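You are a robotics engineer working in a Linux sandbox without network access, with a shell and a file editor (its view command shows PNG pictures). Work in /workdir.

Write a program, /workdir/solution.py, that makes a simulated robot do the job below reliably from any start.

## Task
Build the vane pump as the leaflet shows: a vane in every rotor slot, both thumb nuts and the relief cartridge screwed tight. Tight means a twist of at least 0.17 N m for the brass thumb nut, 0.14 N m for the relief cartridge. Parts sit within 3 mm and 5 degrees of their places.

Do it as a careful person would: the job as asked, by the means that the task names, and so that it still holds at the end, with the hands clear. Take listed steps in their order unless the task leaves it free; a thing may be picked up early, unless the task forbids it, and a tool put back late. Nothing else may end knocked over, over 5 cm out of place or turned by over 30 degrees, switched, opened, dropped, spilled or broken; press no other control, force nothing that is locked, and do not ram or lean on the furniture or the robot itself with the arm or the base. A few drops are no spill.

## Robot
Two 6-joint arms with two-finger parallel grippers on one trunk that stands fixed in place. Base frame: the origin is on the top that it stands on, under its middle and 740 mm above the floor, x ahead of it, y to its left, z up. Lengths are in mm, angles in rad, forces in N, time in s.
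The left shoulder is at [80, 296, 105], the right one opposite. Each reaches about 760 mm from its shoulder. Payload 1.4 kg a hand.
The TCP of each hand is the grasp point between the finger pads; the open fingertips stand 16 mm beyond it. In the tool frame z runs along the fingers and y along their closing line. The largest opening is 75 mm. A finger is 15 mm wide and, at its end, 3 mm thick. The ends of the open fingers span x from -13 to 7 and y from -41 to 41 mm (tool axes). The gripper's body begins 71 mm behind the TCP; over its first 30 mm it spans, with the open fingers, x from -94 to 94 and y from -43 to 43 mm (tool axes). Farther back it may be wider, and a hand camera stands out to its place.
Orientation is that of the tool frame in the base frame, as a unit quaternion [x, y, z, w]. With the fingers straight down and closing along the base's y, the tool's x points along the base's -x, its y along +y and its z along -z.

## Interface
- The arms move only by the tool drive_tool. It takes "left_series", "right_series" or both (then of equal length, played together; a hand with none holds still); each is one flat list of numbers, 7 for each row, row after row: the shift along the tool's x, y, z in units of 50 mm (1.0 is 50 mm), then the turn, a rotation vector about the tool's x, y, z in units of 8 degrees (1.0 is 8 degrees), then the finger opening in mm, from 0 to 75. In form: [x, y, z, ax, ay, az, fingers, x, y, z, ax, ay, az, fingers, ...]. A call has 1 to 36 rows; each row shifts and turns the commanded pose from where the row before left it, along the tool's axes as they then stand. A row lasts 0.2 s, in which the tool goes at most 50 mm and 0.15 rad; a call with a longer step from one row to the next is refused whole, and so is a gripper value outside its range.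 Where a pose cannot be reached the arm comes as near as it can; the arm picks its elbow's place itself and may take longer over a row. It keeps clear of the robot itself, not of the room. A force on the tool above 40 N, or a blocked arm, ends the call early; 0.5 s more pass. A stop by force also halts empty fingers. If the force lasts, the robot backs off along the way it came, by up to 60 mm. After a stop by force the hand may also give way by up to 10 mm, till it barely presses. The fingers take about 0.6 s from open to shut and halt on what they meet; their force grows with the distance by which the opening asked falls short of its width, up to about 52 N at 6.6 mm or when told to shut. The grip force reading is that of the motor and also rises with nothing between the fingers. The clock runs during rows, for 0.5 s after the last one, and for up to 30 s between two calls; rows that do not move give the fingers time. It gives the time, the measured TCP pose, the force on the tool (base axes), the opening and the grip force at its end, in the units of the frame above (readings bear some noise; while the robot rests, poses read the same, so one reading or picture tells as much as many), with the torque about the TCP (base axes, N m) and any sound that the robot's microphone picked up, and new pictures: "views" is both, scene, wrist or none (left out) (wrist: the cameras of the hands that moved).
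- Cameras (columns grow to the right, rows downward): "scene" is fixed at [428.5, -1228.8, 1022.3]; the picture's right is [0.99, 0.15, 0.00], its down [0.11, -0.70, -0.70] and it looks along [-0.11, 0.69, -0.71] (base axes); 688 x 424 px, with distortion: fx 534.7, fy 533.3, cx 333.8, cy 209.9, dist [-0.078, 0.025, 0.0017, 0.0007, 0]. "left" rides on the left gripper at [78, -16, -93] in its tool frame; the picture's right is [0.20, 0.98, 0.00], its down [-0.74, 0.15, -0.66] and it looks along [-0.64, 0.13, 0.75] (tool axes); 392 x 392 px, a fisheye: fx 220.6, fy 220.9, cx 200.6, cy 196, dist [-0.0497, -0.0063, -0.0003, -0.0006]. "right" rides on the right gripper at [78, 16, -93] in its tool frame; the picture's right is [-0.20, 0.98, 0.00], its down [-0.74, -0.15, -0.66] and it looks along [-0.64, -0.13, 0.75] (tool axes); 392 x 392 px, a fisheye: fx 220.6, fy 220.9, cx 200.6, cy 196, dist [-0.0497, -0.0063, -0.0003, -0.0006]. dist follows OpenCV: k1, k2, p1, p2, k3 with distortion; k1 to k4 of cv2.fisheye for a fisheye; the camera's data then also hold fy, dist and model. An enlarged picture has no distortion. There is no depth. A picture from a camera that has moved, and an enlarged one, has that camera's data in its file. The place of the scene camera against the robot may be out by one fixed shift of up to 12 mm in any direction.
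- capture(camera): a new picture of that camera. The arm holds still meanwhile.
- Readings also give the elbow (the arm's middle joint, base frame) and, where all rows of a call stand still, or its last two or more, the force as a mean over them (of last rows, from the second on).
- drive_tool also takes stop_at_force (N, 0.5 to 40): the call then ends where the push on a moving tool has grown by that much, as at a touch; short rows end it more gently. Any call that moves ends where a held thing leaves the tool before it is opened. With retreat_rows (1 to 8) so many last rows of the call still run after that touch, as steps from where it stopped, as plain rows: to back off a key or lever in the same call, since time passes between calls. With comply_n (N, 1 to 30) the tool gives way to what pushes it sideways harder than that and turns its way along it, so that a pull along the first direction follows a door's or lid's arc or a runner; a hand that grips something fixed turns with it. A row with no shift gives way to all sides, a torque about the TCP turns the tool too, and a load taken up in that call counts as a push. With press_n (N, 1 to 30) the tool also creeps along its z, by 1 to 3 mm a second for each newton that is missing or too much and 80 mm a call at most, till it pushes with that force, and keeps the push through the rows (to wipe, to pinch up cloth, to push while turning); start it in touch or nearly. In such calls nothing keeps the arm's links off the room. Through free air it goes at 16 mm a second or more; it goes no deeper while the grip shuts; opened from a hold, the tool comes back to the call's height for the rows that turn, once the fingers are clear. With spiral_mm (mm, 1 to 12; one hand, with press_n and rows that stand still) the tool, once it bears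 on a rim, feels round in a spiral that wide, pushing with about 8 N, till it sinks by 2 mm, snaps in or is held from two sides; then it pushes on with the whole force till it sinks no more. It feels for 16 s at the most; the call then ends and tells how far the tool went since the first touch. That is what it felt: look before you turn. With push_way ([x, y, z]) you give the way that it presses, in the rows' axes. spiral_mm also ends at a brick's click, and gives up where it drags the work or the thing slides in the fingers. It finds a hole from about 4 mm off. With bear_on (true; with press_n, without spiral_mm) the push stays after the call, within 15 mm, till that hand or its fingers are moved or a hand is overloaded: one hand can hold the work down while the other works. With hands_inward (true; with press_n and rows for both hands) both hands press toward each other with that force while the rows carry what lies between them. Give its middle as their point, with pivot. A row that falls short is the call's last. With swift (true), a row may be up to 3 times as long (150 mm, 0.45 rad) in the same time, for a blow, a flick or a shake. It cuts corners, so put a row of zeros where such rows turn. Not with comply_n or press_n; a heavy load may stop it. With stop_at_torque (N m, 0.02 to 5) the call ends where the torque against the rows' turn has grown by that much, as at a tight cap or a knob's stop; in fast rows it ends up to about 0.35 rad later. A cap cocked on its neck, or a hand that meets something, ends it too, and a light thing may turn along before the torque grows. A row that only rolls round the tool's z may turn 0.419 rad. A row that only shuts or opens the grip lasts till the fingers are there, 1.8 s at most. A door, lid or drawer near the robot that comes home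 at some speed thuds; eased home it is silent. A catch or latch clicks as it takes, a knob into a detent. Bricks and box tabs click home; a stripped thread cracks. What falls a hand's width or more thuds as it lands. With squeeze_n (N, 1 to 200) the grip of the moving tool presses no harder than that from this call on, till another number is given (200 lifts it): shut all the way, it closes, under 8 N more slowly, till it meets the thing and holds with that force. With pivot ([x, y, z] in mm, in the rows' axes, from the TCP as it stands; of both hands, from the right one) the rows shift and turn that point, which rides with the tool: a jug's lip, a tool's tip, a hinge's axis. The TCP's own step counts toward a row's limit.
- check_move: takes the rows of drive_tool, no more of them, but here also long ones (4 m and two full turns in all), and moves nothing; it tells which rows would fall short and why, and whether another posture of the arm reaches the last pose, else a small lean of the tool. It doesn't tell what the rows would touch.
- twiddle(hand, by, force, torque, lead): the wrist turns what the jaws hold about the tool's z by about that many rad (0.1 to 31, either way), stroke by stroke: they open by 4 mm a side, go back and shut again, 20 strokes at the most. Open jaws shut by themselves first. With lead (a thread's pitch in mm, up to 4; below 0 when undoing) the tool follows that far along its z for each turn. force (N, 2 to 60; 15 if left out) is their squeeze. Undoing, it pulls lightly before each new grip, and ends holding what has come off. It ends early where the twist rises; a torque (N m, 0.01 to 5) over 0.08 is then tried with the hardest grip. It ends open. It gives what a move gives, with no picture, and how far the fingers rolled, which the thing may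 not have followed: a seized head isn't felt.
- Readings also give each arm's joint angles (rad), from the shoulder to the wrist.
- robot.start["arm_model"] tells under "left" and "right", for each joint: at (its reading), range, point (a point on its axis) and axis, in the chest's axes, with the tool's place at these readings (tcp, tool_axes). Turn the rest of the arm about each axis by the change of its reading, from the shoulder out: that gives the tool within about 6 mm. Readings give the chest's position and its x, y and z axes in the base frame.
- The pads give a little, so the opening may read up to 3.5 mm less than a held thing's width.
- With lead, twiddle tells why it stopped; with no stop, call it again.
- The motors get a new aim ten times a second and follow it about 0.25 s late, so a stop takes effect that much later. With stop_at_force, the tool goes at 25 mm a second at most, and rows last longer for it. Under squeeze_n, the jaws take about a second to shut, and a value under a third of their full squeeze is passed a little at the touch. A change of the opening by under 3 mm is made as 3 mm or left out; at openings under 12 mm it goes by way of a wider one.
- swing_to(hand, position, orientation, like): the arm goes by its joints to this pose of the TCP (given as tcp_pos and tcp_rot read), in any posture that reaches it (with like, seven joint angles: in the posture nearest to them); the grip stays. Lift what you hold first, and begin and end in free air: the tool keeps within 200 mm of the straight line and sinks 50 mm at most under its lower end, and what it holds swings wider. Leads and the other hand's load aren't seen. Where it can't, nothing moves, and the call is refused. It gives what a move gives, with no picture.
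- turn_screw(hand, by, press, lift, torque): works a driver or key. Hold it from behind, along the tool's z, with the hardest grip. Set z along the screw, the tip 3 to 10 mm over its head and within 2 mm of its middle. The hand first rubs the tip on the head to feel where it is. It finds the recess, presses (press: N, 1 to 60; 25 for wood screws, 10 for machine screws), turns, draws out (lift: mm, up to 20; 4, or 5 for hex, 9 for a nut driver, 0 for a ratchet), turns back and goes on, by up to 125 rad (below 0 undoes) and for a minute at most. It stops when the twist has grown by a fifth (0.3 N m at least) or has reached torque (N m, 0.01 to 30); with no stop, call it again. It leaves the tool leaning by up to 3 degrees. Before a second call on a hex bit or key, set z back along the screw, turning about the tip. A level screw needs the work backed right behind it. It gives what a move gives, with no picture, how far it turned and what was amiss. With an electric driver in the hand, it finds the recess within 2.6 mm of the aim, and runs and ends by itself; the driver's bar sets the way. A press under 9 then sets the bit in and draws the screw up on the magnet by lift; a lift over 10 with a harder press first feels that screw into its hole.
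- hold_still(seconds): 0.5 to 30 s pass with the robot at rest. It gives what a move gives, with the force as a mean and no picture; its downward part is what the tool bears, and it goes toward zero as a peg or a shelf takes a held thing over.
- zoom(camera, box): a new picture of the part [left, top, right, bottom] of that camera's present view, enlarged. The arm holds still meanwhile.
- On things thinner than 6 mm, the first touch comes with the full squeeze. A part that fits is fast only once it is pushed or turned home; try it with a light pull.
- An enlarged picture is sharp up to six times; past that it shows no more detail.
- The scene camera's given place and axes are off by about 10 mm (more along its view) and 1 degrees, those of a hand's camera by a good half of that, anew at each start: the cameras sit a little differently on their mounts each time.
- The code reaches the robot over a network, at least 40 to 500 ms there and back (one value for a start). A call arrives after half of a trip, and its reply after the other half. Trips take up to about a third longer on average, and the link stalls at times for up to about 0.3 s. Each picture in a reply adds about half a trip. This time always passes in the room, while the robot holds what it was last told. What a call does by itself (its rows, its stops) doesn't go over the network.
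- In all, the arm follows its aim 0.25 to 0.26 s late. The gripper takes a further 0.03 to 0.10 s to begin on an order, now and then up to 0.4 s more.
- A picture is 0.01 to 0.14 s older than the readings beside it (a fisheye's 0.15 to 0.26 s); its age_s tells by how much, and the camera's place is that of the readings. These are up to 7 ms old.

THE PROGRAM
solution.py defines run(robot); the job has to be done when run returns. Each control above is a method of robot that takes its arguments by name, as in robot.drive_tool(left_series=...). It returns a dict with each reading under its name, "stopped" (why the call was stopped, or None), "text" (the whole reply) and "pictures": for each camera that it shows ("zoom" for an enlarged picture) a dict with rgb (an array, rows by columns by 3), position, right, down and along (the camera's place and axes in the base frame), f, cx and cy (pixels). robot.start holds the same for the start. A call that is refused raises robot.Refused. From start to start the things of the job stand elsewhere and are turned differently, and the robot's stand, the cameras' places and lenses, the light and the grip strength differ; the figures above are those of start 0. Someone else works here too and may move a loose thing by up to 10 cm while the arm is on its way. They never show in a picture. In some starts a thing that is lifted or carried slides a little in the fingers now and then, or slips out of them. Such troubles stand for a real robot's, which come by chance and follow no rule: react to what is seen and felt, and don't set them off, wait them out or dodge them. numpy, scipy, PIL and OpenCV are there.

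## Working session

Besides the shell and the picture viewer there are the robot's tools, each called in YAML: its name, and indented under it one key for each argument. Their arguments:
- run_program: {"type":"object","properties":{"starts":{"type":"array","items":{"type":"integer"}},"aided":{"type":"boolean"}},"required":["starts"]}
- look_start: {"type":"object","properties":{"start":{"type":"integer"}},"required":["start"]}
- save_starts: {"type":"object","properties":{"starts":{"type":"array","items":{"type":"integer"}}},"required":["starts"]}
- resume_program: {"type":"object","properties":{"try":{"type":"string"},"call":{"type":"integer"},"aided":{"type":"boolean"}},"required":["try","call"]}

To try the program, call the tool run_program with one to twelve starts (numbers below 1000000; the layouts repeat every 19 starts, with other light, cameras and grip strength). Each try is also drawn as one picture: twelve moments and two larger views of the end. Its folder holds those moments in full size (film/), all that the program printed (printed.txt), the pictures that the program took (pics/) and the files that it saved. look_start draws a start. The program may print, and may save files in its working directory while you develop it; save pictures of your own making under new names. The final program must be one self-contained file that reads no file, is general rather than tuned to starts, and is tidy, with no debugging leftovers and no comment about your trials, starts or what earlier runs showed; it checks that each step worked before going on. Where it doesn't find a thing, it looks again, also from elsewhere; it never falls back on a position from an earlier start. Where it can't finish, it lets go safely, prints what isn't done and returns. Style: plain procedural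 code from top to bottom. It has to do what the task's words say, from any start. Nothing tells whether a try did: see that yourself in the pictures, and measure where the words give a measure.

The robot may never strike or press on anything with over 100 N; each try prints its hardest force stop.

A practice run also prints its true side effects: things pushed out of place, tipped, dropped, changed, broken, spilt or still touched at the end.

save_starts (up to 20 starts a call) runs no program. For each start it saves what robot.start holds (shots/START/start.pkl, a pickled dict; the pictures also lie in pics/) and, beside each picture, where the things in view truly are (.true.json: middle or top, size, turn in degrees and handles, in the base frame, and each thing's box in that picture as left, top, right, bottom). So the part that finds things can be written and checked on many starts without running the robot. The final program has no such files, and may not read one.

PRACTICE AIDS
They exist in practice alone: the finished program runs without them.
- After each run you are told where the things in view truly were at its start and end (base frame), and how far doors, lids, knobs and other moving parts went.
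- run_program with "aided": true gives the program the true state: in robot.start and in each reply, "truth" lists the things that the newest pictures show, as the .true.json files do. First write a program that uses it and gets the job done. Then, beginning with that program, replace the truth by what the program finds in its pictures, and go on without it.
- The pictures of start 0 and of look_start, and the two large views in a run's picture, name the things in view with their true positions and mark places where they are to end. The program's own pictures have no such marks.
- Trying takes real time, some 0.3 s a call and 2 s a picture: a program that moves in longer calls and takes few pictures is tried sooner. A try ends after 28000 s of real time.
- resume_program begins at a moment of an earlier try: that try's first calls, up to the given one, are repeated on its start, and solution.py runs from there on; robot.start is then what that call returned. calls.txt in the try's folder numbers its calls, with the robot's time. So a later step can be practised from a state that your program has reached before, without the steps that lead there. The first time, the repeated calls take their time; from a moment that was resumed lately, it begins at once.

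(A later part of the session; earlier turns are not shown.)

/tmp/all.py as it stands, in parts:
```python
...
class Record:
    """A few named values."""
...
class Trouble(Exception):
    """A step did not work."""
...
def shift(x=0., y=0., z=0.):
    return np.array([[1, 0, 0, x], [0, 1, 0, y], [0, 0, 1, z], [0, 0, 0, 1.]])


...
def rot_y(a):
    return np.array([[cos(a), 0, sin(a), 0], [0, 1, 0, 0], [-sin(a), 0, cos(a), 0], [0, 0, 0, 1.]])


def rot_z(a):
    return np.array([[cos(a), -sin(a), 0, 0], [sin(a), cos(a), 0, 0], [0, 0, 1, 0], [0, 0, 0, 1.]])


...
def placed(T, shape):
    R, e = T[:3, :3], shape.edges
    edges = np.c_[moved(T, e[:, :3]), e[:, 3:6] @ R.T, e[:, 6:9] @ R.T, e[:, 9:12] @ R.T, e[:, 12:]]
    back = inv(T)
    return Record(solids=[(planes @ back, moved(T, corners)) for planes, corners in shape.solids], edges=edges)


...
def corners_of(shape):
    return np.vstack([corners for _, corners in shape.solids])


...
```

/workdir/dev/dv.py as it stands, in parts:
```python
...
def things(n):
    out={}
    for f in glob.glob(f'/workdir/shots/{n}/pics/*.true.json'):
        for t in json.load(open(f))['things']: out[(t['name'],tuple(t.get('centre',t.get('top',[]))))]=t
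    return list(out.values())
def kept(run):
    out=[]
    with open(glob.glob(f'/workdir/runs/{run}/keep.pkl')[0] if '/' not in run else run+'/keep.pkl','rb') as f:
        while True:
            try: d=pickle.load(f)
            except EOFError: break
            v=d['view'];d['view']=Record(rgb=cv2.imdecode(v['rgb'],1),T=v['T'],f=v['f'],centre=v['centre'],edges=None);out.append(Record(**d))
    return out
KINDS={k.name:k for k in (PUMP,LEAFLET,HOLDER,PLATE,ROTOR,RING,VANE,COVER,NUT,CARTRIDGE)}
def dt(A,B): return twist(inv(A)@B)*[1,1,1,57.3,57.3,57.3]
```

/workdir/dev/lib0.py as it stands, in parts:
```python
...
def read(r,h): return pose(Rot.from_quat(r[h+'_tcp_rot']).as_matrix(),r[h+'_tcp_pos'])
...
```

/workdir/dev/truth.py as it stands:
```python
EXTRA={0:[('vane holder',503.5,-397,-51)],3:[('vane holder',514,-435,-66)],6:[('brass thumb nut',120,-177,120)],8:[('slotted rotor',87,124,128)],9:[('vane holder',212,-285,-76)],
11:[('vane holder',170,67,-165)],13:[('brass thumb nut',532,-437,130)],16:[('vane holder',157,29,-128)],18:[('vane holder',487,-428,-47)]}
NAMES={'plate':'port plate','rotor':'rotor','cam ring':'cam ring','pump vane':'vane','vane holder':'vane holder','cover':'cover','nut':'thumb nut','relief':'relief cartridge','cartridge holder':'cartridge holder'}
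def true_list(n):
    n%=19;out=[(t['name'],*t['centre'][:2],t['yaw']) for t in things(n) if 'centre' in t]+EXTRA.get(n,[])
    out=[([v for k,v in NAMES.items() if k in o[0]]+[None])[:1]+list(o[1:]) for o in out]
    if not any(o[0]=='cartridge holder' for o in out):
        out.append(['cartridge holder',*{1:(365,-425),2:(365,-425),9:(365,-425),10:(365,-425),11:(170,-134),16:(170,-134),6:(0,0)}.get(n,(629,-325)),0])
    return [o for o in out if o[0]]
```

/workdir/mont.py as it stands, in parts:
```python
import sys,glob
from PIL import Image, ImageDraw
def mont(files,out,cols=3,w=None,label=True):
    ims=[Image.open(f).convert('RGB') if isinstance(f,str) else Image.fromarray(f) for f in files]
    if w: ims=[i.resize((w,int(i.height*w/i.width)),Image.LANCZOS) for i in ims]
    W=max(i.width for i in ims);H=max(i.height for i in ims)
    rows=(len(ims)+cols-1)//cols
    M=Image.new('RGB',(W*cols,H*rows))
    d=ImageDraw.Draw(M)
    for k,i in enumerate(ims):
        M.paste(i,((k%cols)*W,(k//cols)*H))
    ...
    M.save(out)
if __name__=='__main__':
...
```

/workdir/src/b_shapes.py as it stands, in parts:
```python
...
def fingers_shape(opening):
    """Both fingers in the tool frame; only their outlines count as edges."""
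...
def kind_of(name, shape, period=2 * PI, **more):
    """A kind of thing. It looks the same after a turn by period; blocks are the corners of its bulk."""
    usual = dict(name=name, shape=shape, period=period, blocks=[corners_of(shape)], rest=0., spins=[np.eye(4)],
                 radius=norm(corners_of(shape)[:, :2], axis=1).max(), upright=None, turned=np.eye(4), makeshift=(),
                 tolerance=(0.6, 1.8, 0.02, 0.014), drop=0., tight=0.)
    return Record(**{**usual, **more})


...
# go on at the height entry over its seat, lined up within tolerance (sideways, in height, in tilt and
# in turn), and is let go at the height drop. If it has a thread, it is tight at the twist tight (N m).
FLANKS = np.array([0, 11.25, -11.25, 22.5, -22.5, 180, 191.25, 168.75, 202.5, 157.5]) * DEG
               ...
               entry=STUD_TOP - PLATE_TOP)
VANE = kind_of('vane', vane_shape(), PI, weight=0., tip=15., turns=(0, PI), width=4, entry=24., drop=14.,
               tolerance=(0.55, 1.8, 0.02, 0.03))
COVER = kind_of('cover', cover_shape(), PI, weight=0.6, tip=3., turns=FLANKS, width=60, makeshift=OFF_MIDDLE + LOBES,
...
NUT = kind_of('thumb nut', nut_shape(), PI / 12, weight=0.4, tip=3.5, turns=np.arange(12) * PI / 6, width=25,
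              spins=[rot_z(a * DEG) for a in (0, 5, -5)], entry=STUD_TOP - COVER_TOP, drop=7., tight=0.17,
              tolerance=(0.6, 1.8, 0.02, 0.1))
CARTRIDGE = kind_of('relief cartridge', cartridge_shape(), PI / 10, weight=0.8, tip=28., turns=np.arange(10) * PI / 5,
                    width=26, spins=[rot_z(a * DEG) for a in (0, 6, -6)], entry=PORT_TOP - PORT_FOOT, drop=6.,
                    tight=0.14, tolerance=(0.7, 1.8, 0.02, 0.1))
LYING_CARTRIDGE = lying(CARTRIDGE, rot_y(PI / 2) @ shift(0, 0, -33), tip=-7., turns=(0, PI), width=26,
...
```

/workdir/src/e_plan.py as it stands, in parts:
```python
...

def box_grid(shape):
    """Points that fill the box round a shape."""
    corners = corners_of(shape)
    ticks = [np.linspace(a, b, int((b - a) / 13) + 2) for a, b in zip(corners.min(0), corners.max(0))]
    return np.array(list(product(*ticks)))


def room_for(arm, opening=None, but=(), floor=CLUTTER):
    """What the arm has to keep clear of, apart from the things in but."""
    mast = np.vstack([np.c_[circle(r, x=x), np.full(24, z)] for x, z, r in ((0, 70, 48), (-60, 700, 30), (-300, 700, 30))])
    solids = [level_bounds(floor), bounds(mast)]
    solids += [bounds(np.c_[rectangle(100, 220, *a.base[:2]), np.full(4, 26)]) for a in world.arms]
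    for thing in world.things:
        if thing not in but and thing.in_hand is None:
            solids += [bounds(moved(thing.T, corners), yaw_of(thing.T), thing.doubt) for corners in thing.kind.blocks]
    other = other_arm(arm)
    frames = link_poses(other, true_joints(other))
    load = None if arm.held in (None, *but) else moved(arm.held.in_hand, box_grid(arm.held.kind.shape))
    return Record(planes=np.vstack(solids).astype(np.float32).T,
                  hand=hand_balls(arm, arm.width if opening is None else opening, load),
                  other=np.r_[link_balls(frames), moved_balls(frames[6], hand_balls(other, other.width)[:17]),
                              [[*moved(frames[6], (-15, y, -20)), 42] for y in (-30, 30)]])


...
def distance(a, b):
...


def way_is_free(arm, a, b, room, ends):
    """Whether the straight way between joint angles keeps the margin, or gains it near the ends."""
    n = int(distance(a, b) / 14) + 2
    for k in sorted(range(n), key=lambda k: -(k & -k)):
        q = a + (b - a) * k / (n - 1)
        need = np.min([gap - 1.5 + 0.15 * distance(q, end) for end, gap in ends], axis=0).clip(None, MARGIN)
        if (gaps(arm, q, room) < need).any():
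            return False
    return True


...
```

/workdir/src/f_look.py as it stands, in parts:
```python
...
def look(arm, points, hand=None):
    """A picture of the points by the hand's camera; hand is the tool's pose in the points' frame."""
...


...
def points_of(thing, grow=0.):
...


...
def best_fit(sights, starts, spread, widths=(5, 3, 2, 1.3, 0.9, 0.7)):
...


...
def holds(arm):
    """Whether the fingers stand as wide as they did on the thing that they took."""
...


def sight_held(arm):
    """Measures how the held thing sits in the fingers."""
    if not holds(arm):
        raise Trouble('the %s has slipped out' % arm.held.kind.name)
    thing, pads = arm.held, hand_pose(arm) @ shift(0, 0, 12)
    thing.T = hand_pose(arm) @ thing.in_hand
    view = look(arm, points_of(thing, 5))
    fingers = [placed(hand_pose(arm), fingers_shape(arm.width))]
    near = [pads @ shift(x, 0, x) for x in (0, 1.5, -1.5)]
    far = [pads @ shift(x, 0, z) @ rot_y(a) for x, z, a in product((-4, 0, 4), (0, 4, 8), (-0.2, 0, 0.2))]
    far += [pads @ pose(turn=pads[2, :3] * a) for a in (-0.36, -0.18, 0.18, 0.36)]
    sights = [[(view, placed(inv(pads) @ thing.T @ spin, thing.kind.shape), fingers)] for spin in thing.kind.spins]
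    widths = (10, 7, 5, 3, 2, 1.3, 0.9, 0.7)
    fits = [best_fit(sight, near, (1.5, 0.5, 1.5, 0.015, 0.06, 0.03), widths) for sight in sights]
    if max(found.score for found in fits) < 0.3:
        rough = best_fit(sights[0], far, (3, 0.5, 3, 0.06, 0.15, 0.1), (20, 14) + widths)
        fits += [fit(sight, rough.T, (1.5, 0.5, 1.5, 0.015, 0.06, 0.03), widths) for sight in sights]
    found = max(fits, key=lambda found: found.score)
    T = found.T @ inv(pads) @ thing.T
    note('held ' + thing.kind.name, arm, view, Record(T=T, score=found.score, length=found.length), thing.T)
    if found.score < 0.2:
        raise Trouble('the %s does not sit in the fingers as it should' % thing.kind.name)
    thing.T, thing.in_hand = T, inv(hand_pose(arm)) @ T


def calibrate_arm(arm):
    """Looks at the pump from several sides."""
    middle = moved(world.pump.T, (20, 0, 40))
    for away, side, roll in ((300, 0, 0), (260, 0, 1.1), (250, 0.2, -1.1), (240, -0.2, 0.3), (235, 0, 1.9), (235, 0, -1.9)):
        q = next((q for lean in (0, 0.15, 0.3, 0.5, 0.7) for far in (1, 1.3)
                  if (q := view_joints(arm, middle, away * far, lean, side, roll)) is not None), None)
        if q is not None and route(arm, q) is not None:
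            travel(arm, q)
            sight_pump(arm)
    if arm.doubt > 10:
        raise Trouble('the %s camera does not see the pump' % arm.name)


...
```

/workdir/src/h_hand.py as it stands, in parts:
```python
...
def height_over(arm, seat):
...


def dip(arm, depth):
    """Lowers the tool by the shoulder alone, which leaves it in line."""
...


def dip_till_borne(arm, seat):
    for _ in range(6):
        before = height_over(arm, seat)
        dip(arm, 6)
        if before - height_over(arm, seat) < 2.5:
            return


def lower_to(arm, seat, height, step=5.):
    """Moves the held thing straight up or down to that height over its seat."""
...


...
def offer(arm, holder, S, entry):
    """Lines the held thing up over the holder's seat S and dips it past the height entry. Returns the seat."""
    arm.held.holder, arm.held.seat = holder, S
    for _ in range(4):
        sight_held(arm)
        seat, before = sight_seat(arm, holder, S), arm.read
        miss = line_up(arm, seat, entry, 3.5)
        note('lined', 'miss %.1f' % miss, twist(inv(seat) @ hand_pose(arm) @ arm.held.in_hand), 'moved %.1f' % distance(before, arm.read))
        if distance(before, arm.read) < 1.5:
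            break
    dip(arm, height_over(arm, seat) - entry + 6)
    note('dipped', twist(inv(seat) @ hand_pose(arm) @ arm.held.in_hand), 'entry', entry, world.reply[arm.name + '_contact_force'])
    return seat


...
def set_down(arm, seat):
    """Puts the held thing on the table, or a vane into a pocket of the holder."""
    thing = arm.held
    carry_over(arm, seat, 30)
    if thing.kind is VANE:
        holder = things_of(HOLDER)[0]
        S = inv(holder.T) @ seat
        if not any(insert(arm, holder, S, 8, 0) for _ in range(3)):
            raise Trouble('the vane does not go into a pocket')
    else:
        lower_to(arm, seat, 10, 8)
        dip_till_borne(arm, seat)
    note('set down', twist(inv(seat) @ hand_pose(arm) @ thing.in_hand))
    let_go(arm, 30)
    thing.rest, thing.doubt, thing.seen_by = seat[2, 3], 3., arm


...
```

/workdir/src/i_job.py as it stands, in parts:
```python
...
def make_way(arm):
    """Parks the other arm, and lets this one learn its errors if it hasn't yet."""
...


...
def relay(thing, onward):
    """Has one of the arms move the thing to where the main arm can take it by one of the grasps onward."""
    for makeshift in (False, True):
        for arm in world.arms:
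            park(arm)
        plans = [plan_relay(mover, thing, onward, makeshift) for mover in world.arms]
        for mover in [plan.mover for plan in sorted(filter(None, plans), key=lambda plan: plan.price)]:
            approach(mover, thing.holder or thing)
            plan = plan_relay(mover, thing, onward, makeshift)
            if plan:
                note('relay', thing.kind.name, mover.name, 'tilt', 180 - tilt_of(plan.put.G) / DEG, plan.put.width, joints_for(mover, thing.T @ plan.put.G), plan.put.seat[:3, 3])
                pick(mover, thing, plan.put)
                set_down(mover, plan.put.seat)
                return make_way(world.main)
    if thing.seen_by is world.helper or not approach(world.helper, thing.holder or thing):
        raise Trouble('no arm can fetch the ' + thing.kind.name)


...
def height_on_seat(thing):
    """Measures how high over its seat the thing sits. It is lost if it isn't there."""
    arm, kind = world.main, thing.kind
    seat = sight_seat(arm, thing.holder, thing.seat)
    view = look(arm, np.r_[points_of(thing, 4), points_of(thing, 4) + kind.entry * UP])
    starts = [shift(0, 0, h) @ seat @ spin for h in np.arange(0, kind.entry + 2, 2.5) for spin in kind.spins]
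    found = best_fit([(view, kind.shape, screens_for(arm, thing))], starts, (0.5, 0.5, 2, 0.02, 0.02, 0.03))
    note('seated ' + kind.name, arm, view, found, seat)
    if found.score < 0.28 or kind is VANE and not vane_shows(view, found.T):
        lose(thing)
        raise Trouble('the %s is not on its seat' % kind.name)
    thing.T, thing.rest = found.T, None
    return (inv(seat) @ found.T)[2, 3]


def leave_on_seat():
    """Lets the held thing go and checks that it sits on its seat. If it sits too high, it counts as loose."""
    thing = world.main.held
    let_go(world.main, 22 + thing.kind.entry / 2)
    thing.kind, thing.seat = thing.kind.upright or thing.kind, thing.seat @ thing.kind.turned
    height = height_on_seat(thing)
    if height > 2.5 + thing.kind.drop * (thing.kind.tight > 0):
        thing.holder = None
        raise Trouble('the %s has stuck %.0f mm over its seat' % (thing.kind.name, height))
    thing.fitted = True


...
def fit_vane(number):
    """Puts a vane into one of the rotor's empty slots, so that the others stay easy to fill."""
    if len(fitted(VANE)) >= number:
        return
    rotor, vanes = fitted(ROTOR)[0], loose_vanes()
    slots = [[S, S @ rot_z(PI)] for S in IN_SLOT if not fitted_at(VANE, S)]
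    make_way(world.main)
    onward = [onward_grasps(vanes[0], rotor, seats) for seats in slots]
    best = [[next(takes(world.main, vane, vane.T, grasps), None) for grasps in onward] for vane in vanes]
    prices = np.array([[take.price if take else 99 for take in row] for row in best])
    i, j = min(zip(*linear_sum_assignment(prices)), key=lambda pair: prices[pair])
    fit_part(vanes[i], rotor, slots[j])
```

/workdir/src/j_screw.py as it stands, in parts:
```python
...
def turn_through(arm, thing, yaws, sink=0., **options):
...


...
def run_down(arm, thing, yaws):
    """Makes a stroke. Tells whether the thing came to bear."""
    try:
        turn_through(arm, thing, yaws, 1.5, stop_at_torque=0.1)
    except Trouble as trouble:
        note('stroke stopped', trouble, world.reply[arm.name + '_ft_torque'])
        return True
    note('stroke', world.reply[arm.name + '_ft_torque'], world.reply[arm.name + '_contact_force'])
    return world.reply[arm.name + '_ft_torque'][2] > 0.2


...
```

```bash
cd /workdir; python - <<'E'
import re
def sub(f,a,b):
    s=open(f).read(); assert s.count(a)==1,(f,a,s.count(a)); open(f,'w').write(s.replace(a,b))
# 1
sub('src/b_shapes.py',"tolerance=(0.6, 1.8, 0.02, 0.014), drop=0., tight=0.)","tolerance=(0.6, 1.8, 0.02, 0.014), drop=0., proud=3., tight=0.)")
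sub('src/b_shapes.py',"width=4, entry=24., drop=14.,\n","width=4, entry=24., drop=14., proud=8.,\n")
sub('src/b_shapes.py',"drop=7., tight=0.17,\n              tolerance","drop=7., proud=10.,\n              tight=0.17, tolerance")
sub('src/b_shapes.py',"drop=6.,\n                    tight=0.14","drop=6.,\n                    proud=8.5, tight=0.14")
sub('src/b_shapes.py',"# in turn), and is let go at the height drop. If it has a thread, it is tight at the twist tight (N m).",
"# in turn). It is let go at the height drop, and then stands no more than proud over its seat. If it has\n# a thread, it is tight at the twist tight (N m).")
sub('src/i_job.py',"starts, (0.5, 0.5, 2, 0.02, 0.02, 0.03))","starts, (1.5, 0.7, 2, 0.02, 0.02, 0.03))")
sub('src/i_job.py',"if height > 2.5 + thing.kind.drop * (thing.kind.tight > 0):","if height > thing.kind.proud:")
sub('src/i_job.py',"    slots = [[S, S @ rot_z(PI)]","    vanes = [vane for vane in vanes if vane.rest is None] or vanes\n    slots = [[S, S @ rot_z(PI)]")
sub('src/i_job.py',"    make_way(world.main)\n    onward = [onward","    slots = [seats for seats in slots if vanes[0].rest is not None or norm((seats[0] - vanes[0].seat)[:2, 3]) < 5]\n    make_way(world.main)\n    onward = [onward")
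# 2
s=open('src/f_look.py').read()
a=s.index('def sight_held');b=s.index('def calibrate_arm')
s=s[:a]+'''def sight_held(arm, known=True):
    """Measures how the held thing sits in the fingers.

    If that is known, it is taken to sit as before or to have slid down, unless another pose fits clearly better.
    """
    if not holds(arm):
        raise Trouble('the %s has slipped out' % arm.held.kind.name)
    thing, hand = arm.held, hand_pose(arm)
    thing.T = hand @ thing.in_hand
    pads = hand @ shift(0, 0, 12) @ rot_y(np.arctan2(-hand[2, 0], -hand[2, 2]))
    view = look(arm, points_of(thing, 5))
    fingers = [placed(hand, fingers_shape(arm.width))]
    sights = [[(view, placed(inv(pads) @ thing.T @ spin, thing.kind.shape), fingers)] for spin in thing.kind.spins]
    widths, spread = (10, 7, 5, 3, 2, 1.3, 0.9, 0.7), (1.5, 0.5, 1.5, 0.015, 0.06, 0.03)
    fits = [(0., best_fit(sight, [pads @ shift(x, 0, x) for x in (0, 1.5, -1.5)], spread, widths)) for sight in sights]
    for sight, z in product(sights if known else (), (0, 2, 4, 6)):
        fits.append((0.06 if z else 0.08, fit(sight, pads @ shift(0, 0, z), (0.1, 0.1, 0.7, 0.002, 0.004, 0.002))))
    if max(found.score for _, found in fits) < 0.3:
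        far = [pads @ shift(x, 0, z) @ rot_y(a) for x, z, a in product((-4, 0, 4), (0, 4, 8), (-0.2, 0, 0.2))]
        far += [pads @ rot_z(a) for a in (-0.36, -0.18, 0.18, 0.36)]
        rough = best_fit(sights[0], far, (3, 0.5, 3, 0.06, 0.15, 0.1), (20, 14) + widths)
        fits += [(-0.06, fit(sight, rough.T, spread, widths)) for sight in sights]
    found = max(fits, key=lambda pair: pair[0] + pair[1].score)[1]
    T = found.T @ inv(pads) @ thing.T
    note('held ' + thing.kind.name, arm, view, Record(T=T, score=found.score, length=found.length), thing.T)
    if found.score < 0.2:
        raise Trouble('the %s does not sit in the fingers as it should' % thing.kind.name)
    thing.T, thing.in_hand = T, inv(hand) @ T


'''+s[b:]
open('src/f_look.py','w').write(s)
sub('src/h_hand.py',"15)\n    sight_held(arm)","15)\n    sight_held(arm, known=False)")
# 3
sub('src/e_plan.py',"gap - 1.5 + 0.15 * distance(q, end) for","gap - 1.5 + 0.15 * max(distance(q, end) - 45, 0) for")
sub('src/e_plan.py','''def box_grid(shape):
    """Points that fill the box round a shape."""
    corners = corners_of(shape)
    ticks = [np.linspace(a, b, int((b - a) / 13) + 2) for a, b in zip(corners.min(0), corners.max(0))]
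    return np.array(list(product(*ticks)))''','''def bulk_points(kind):
    """Points that fill the bulk of a thing."""
    corners = corners_of(kind.shape)
    ticks = [np.linspace(a, b, int((b - a) / 13) + 2) for a, b in zip(corners.min(0), corners.max(0))]
    points = np.array(list(product(*ticks)))
    points[:, :2] *= kind.radius / norm(points[:, :2], axis=1, keepdims=True).clip(kind.radius)
    return points''')
sub('src/e_plan.py',"box_grid(arm.held.kind.shape)","bulk_points(arm.held.kind)")
# 4
sub('src/h_hand.py','''    for _ in range(6):
        before = height_over(arm, seat)
        dip(arm, 6)
        if before - height_over(arm, seat) < 2.5:
            return
''','''    stalls = 0
    while stalls < 2 and (before := height_over(arm, seat)) > -7:
        dip(arm, 6 + 3 * stalls)
        stalls = stalls + 1 if before - height_over(arm, seat) < 2.5 else 0
        note('dip', before, height_over(arm, seat), world.reply[arm.name + '_contact_force'])
''')
sub('src/h_hand.py',"        lower_to(arm, seat, 10, 8)\n","        sight_held(arm)\n        lower_to(arm, seat, 8, 8)\n")
# 5
sub('src/h_hand.py',"            break\n    dip(arm, height_over","            break\n    if miss > 4:\n        raise Trouble('the %s does not come in line with its seat' % arm.held.kind.name)\n    dip(arm, height_over")
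# 7
sub('src/j_screw.py','''    try:
        turn_through(arm, thing, yaws, 1.5, stop_at_torque=0.1)''','''    near = (inv(thing.holder.T @ thing.seat) @ thing.T)[2, 3] < 2.8
    try:
        turn_through(arm, thing, yaws, 1.5, **{'stop_at_torque': 0.1} if near else {})''')
sub('src/j_screw.py',"note('stroke', ","note('stroke', near, (inv(thing.holder.T @ thing.seat) @ thing.T)[2, 3], ")
E
cat > dev/t27.py <<'E'
# replays the held-thing fits of a run with the present sight_held
exec(open('/workdir/dev/dv.py').read())
K=kept(sys.argv[1]);arm=Record(name='r',held=Record());last=None
for k in K:
    if not k.tag.startswith('held') or k.n>int(sys.argv[2]): continue
    kind=KINDS[k.tag[5:]]
    known=last is not None and k.n-last<=2
    arm.width=k.width;arm.held.kind=kind;arm.held.gripped=k.width
    if not known: arm.held.in_hand=inv(k.hand)@k.T0
    hand_pose=lambda a:k.hand;look=lambda *a:k.view
    note=lambda tag,a,v,f,T:print(k.n,tag,known,'%.2f'%f.score,dt(T,f.T),'old %.2f'%k.score,dt(k.T0,k.T))
    sight_held(arm,known);last=k.n
E
python dev/t27.py 023_start4 163 | cut -c1-170
```

```text
33 held port plate False 0.58 [ 0.11  0.05 -0.02  0.16 -0.12 -0.09] old 0.58 [ 0.11  0.05 -0.02  0.16 -0.12 -0.09]
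34 held port plate True 0.55 [ 0.01 -0.03 -0.12 -0.01 -0.01 -0.03] old 0.55 [ 0.02 -0.04 -0.14 -0.04 -0.02 -0.04]
36 held port plate True 0.54 [-0.01  0.01  0.11 -0.   -0.02  0.  ] old 0.54 [-0.03  0.03  0.15  0.01  0.    0.02]
38 held port plate True 0.54 [ 0.   -0.02 -0.11  0.    0.02  0.  ] old 0.54 [ 0.02 -0.02 -0.14  0.02  0.01  0.  ]
45 held rotor False 0.57 [-0.23 -0.08  0.01 -0.15  0.12  0.01] old 0.57 [-0.23 -0.08  0.01 -0.15  0.12  0.01]
46 held rotor True 0.56 [-0.01 -0.01 -0.01 -0.01  0.   -0.01] old 0.56 [-0.02 -0.02  0.   -0.02  0.01 -0.01]
48 held rotor True 0.57 [-0.01 -0.01  0.01 -0.01  0.   -0.01] old 0.57 [-0.   -0.01  0.   -0.   -0.   -0.  ]
50 held rotor True 0.57 [-0.01 -0.    0.01 -0.    0.   -0.  ] old 0.57 [-0.    0.    0.    0.    0.01  0.  ]
54 held rotor False 0.56 [ 0.2   0.13  0.1   0.01  0.06 -0.01] old 0.56 [ 0.2   0.13  0.1   0.01  0.06 -0.01]
55 held rotor True 0.55 [-0.01  0.   -0.01  0.01  0.03  0.01] old 0.55 [-0.03  0.01 -0.    0.03  0.05  0.02]
57 held rotor True 0.56 [-0.    0.    0.    0.01  0.    0.  ] old 0.56 [ 0.01  0.   -0.    0.   -0.01 -0.  ]
59 held rotor True 0.58 [-0.    0.01 -0.    0.01  0.    0.01] old 0.58 [ 0.    0.01 -0.01  0.    0.    0.01]
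61 held rotor True 0.58 [-0.    0.    0.    0.    0.    0.01] old 0.58 [-0.01 -0.    0.01 -0.    0.01  0.  ]
63 held rotor True 0.59 [-0. -0.  0.  0.  0.  0.] old 0.59 [-0. -0.  0. -0.  0. -0.]
70 held cam ring False 0.52 [ 1.29  0.21 -0.28  0.07 -0.22 -0.02] old 0.52 [ 1.29  0.21 -0.28  0.07 -0.22 -0.02]
71 held cam ring True 0.51 [-0.01  0.    0.04 -0.05 -0.01 -0.01] old 0.51 [-0.02 -0.03  0.05 -0.15 -0.02 -0.01]
73 held cam ring True 0.50 [-0.01 -0.01  0.02 -0.04  0.   -0.  ] old 0.50 [-0.01 -0.    0.01 -0.02  0.01 -0.  ]
75 held cam ring True 0.50 [-0.01 -0.01  0.   -0.03  0.01  0.  ] old 0.51 [-0.    0.   -0.    0.    0.01  0.  ]
77 held cam ring True 0.49 [ 0.   -0.01  0.   -0.02 -0.   -0.  ] old 0.49 [ 0.01 -0.01  0.   -0.01 -0.01 -0.01]
84 held vane False 0.55 [-0.59 -0.15 -0.7  -0.25  0.38  0.5 ] old 0.55 [-0.59 -0.15 -0.7  -0.25  0.38  0.5 ]
85 held vane True 0.47 [ 0.02  0.04 -0.01  0.12 -0.08  0.01] old 0.46 [ 0.04  0.05  0.01  0.17 -0.08  0.07]
87 held vane True 0.45 [ 0.    0.02 -0.01  0.04 -0.01  0.01] old 0.45 [-0.02  0.01 -0.03  0.01 -0.01  0.01]
89 held vane True 0.46 [ 0.    0.01  0.    0.02 -0.    0.01] old 0.47 [ 0.06 -0.01  0.11  0.02  0.03 -0.01]
95 held vane False 0.52 [-0.   -0.04  0.52 -0.11  0.17  0.27] old 0.52 [-0.   -0.04  0.53 -0.11  0.17  0.27]
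96 held vane True 0.50 [-0.06  0.02 -0.14  0.04 -0.08  0.01] old 0.43 [ 0.18 -0.02  0.28  0.09  0.05  0.07]
98 held vane True 0.48 [ 0.03 -0.03  0.05 -0.05  0.01  0.02] old 0.42 [ 0.04 -0.04  0.08 -0.08  0.04  0.04]
100 held vane True 0.49 [-0.02  0.02 -0.03  0.   -0.    0.01] old 0.43 [ 0.08  0.01  0.15  0.04  0.05 -0.02]
106 held vane False 0.53 [-0.7  -0.17 -0.7   0.46  0.57  0.53] old 0.53 [-0.7  -0.17 -0.7   0.45  0.57  0.53]
107 held vane True 0.43 [-0.    0.03 -0.03  0.04 -0.04  0.02] old 0.43 [-0.17  0.06 -0.31  0.02 -0.14  0.1 ]
109 held vane True 0.47 [-0.01  0.03 -0.03  0.05 -0.02  0.03] old 0.47 [0.05 0.02 0.08 0.07 0.02 0.09]
111 held vane True 0.49 [-0.02  0.   -0.03 -0.01  0.02  0.02] old 0.48 [-0.15  0.02 -0.23 -0.07 -0.04  0.06]
113 held vane True 0.47 [-0.    0.01 -0.01  0.02 -0.01  0.03] old 0.47 [ 0.15 -0.01  0.25  0.08  0.06 -0.04]
119 held vane False 0.56 [ 0.21 -0.1   0.54 -0.09  0.08  0.33] old 0.56 [ 0.21 -0.1   0.54 -0.09  0.08  0.33]
120 held vane True 0.42 [ 0.03  0.03  0.02  0.09 -0.04  0.02] old 0.42 [0.13 0.02 0.19 0.14 0.01 0.1 ]
122 held vane True 0.39 [ 0.01  0.02  0.01  0.04 -0.01  0.02] old 0.39 [-0.    0.02 -0.01  0.02 -0.01  0.03]
124 held vane True 0.43 [ 0.02 -0.02  0.02 -0.03  0.    0.02] old 0.42 [ 0.08 -0.03  0.13 -0.04  0.03 -0.03]
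130 held vane False 0.57 [-0.48  0.04 -0.76 -0.21  0.13 -0.02] old 0.57 [-0.44  0.03 -0.69 -0.18  0.16 -0.03]
131 held vane True 0.50 [ 0.04 -0.05  0.02 -0.07 -0.03  0.02] old 0.50 [ 0.24 -0.09  0.36 -0.16  0.08 -0.01]
133 held vane True 0.48 [ 0.03 -0.03  0.04 -0.08 -0.01  0.01] old 0.50 [-0.01 -0.01 -0.05  0.36 -0.04  0.59]
135 held vane True 0.49 [ 0.01  0.01  0.04 -0.01  0.02 -0.04] old 0.52 [ 0.05  0.03  0.11  0.09  0.06 -0.28]
137 held vane True 0.50 [ 0.02 -0.03  0.03 -0.07  0.01  0.  ] old 0.51 [-0.22 -0.02 -0.38 -0.2  -0.11  0.41]
143 held vane False 0.57 [-1.27 -0.13  0.22  0.19  0.65 -0.04] old 0.57 [-1.27 -0.13  0.22  0.19  0.65 -0.04]
144 held vane True 0.41 [ 0.02  0.06 -0.01  0.16 -0.04  0.12] old 0.41 [-0.19  0.07 -0.33  0.13 -0.11  0.92]
146 held vane True 0.44 [ 0.02 -0.01  0.02 -0.02 -0.01  0.07] old 0.45 [ 0.38 -0.07  0.59  0.02  0.16 -0.44]
148 held vane True 0.45 [-0.01  0.02  0.    0.08  0.01  0.06] old 0.43 [-0.01  0.05 -0.02  0.2  -0.01 -0.26]
150 held vane True 0.47 [ 0.   -0.02  0.01 -0.01 -0.    0.04] old 0.48 [-0.03 -0.03 -0.05 -0.12 -0.01  0.17]
156 held vane False 0.53 [-0.26  0.05 -0.41  0.14  0.19  0.07] old 0.53 [-0.26  0.05 -0.41  0.14  0.2   0.07]
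157 held vane True 0.45 [ 0.04 -0.05  0.02 -0.11 -0.02  0.08] old 0.47 [ 0.32 -0.13  0.51 -0.12  0.14  0.34]
159 held vane True 0.41 [ 0.02  0.    0.02  0.   -0.02  0.04] old 0.41 [ 0.63 -0.29  0.42 -0.59 -0.73  0.92]
161 held vane True 0.43 [ 0.05 -0.03 -0.03 -0.07 -0.12  0.03] old 0.36 [ 3.51 -0.79 -0.93 -2.06 -9.08  0.29]
163 held vane True 0.43 [-0.04  0.01  0.02  0.03  0.1   0.03] old 0.29 [ 9.94 -1.1   6.25  1.29 -7.39 -7.87]
```

```bash
cd /workdir; cat >> dev/run.py <<'E'
class Abort(Exception): pass
NT=[0];LIMIT=dict(troubles=6,clock=2700)
_note2=note
def note(tag,*a):
    _note2(tag,*a)
    NT[0]+=tag=='TROUBLE'
    if NT[0]>=LIMIT['troubles'] or world.reply['clock']>LIMIT['clock']: raise Abort('dev abort')
E
(python dev/t21.py 0 3 6 > /tmp/a.txt &  python dev/t21.py 16 7 9 > /tmp/b.txt; wait); cat /tmp/a.txt /tmp/b.txt; python - <<'E'
exec(open('/workdir/dev/dv.py').read());exec(open('/workdir/dev/truth.py').read())
for n in (0,3,6,16): print(n,[(a[:12],round(b),round(c),round(d)) for a,b,c,d in true_list(n) if a!='vane'])
E
```

```text
0 plat:0 roto:0 ring:0 v:0 v:0 v:0 v:10 v:10 v:10 v:10 v:20 cove:L*w32*0>0 nut:R20>0(4.2) nut:0(4.2) cart:R0>40(2.4) 17s
3 plat:0 roto:0 ring:0 v:0 v:10 v:10 v:10 v:10 v:20 v:20 v:20 cove:10 nut:0(4.1) nut:R40>0(4.1) cart:NONE[ 600.6  -329.37] 11s
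16 plat:0 roto:0 ring:0 v:0 v:0 v:0 v:0 v:0 v:0 v:10 vane:R10>0 cove:NONE[758. 373.] nut:0(4.1) nut:R0>0(4.1) cart:L0>35(1.7) 20s
7 plat:0 roto:0 ring:0 v:0 v:0 v:0 v:0 v:0 v:0 v:0 v:0 cove:0 nut:R20>0(4.2) nut:0(4.1) cart:R*w31*40>40(2.5) 15s
9 plat:10 roto:0 ring:0 v:0 v:0 v:0 v:10 v:10 v:10 v:28 vane:R28>0 cove:L0>0 nut:0(4.1) nut:0(4.2) cart:35(1.4) 13s
0 [('port plate', 174, -200, 32), ('cam ring', 303, -33, -36), ('rotor', 215, 68, 0), ('cover', 147, 201, -100), ('thumb nut', 519, -596, 36), ('thumb nut', 356, -396, -148), ('relief cartr', 539, -308, 73), ('vane holder', 504, -397, -51), ('cartridge ho', 629, -325, 0)]
3 [('port plate', 208, -247, 46), ('cam ring', 240, -3, -50), ('rotor', 180, -85, -17), ('cover', 76, 95, 48), ('thumb nut', 451, -310, 122), ('thumb nut', 685, -285, -46), ('relief cartr', 590, -335, -152), ('vane holder', 514, -435, -66), ('cartridge ho', 629, -325, 0)]
6 [('port plate', 647, 73, 121), ('cam ring', 478, 159, 113), ('rotor', 719, -241, -98), ('cover', 528, -129, 154), ('thumb nut', 343, -97, 28), ('relief cartr', 281, -113, -95), ('vane holder', 219, 94, -140), ('thumb nut', 120, -177, 120), ('cartridge ho', 0, 0, 0)]
16 [('port plate', 212, 244, -89), ('cam ring', 521, 364, -61), ('rotor', 446, 126, -36), ('cover', 758, 373, 31), ('thumb nut', 92, 155, 38), ('thumb nut', 335, -151, -146), ('relief cartr', 416, 48, -26), ('cartridge ho', 170, -134, -135), ('vane holder', 157, 29, -128)]Traceback (most recent call last):
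  File "/workdir/dev/t21.py", line 43, in <module>
    setup(n);t0=time.time();out=[];pump=world.pump
    ~~~~~^^^
  File "/workdir/dev/t21.py", line 12, in setup
    P=levelled(PL[n][0]);world.pump=new_thing(PUMP,P,0);world.leaflet=new_thing(LEAFLET,levelled(PL[n][1]),10)
               ~~^^^
KeyError: 6
```

```bash
cd /workdir; python - <<'E'
exec(open('/workdir/dev/dv.py').read());exec(open('/workdir/dev/truth.py').read())
for n in (3,6,16):
    for t in things(n): 
        if 'vane' not in t['name'] or 'holder' in t['name']: print(n,{k:v for k,v in t.items() if k not in('box','handles')})
from PIL import Image
ims=[Image.open(f'/workdir/shots/{n}/pics/000_scene.png') for n in (3,6,16,0)]
W,H=ims[0].size;o=Image.new('RGB',(2*W,2*H))
for i,m in enumerate(ims): o.paste(m,(i%2*W,i//2*H))
o.resize((int(2.6*W),int(2.6*H))).save('/workdir/v/a.png')
E
```

```text
3 {'name': 'bronze port plate', 'centre': [208.0, -247.0, 4.0], 'size': [100.0, 60.0, 8.0], 'yaw': 46.0, 'tilt': 0, 'foot_top_z': [0.0, 8.0]}
3 {'name': 'cam ring', 'centre': [240.0, -3.0, 12.0], 'size': [100.0, 60.0, 24.0], 'yaw': -50.0, 'tilt': 0, 'foot_top_z': [0.0, 24.0]}
3 {'name': 'slotted rotor', 'centre': [180.0, -85.0, 12.0], 'size': [42.0, 42.0, 24.0], 'yaw': -17.0, 'tilt': 0, 'foot_top_z': [0.0, 24.0]}
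3 {'name': 'clear pump cover', 'centre': [76.0, 95.0, 6.0], 'size': [100.0, 60.0, 12.0], 'yaw': 48.0, 'tilt': 0, 'foot_top_z': [0.0, 12.0]}
3 {'name': 'brass thumb nut', 'centre': [451.0, -310.0, 7.0], 'size': [25.0, 25.0, 13.0], 'yaw': 122.0, 'tilt': 0, 'foot_top_z': [0.0, 13.0]}
3 {'name': 'brass thumb nut', 'centre': [685.0, -285.0, 7.0], 'size': [25.0, 25.0, 13.0], 'yaw': -46.0, 'tilt': 0, 'foot_top_z': [0.0, 13.0]}
3 {'name': 'relief cartridge', 'centre': [590.0, -335.0, 13.0], 'size': [26.0, 26.0, 42.0], 'yaw': -152.0, 'tilt': 90, 'foot_top_z': [0.0, 26.0]}
3 {'name': 'leaflet', 'centre': [504.0, 4.0, 133.0], 'size': [420.0, 193.0, 265.0], 'yaw': -48.0, 'tilt': 0, 'foot_top_z': [0.0, 265.0]}
6 {'name': 'bronze port plate', 'centre': [647.0, 73.0, 4.0], 'size': [100.0, 60.0, 8.0], 'yaw': 121.0, 'tilt': 0, 'foot_top_z': [0.0, 8.0]}
6 {'name': 'cam ring', 'centre': [478.0, 159.0, 12.0], 'size': [100.0, 60.0, 24.0], 'yaw': 113.0, 'tilt': 0, 'foot_top_z': [0.0, 24.0]}
6 {'name': 'slotted rotor', 'centre': [719.0, -241.0, 12.0], 'size': [42.0, 42.0, 24.0], 'yaw': -98.0, 'tilt': 0, 'foot_top_z': [0.0, 24.0]}
6 {'name': 'clear pump cover', 'centre': [528.0, -129.0, 6.0], 'size': [100.0, 60.0, 12.0], 'yaw': 154.0, 'tilt': 0, 'foot_top_z': [0.0, 12.0]}
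6 {'name': 'brass thumb nut', 'centre': [343.0, -97.0, 7.0], 'size': [25.0, 25.0, 13.0], 'yaw': 28.0, 'tilt': 0, 'foot_top_z': [0.0, 13.0]}
6 {'name': 'relief cartridge', 'centre': [281.0, -113.0, 13.0], 'size': [26.0, 26.0, 42.0], 'yaw': -95.0, 'tilt': 90, 'foot_top_z': [0.0, 26.0]}
6 {'name': 'leaflet', 'centre': [537.0, -235.0, 142.0], 'size': [420.0, 193.0, 265.0], 'yaw': -128.0, 'tilt': 2, 'foot_top_z': [0.0, 283.0]}
6 {'name': 'vane holder', 'centre': [219.0, 94.0, 6.0], 'size': [160.0, 70.0, 12.0], 'yaw': -140.0, 'tilt': 0, 'foot_top_z': [0.0, 12.0]}
6 {'name': 'leaflet', 'centre': [470.0, -552.0, 133.0], 'size': [420.0, 193.0, 265.0], 'yaw': 0.0, 'tilt': 0, 'foot_top_z': [0.0, 265.0]}
16 {'name': 'bronze port plate', 'centre': [212.0, 244.0, 4.0], 'size': [100.0, 60.0, 8.0], 'yaw': -89.0, 'tilt': 0, 'foot_top_z': [0.0, 8.0]}
16 {'name': 'cam ring', 'centre': [521.0, 364.0, 12.0], 'size': [100.0, 60.0, 24.0], 'yaw': -61.0, 'tilt': 0, 'foot_top_z': [0.0, 24.0]}
16 {'name': 'slotted rotor', 'centre': [446.0, 126.0, 12.0], 'size': [42.0, 42.0, 24.0], 'yaw': -36.0, 'tilt': 0, 'foot_top_z': [0.0, 24.0]}
16 {'name': 'clear pump cover', 'centre': [758.0, 373.0, 6.0], 'size': [100.0, 60.0, 12.0], 'yaw': 31.0, 'tilt': 0, 'foot_top_z': [0.0, 12.0]}
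16 {'name': 'brass thumb nut', 'centre': [92.0, 155.0, 7.0], 'size': [25.0, 25.0, 13.0], 'yaw': 38.0, 'tilt': 0, 'foot_top_z': [0.0, 13.0]}
16 {'name': 'brass thumb nut', 'centre': [335.0, -151.0, 7.0], 'size': [25.0, 25.0, 13.0], 'yaw': -146.0, 'tilt': 0, 'foot_top_z': [0.0, 13.0]}
16 {'name': 'relief cartridge', 'centre': [416.0, 48.0, 13.0], 'size': [26.0, 26.0, 42.0], 'yaw': -26.0, 'tilt': 90, 'foot_top_z': [0.0, 26.0]}
16 {'name': 'cartridge holder', 'centre': [170.0, -134.0, 9.0], 'size': [50.0, 50.0, 18.0], 'yaw': -135.0, 'tilt': 0, 'foot_top_z': [0.0, 18.0]}
```

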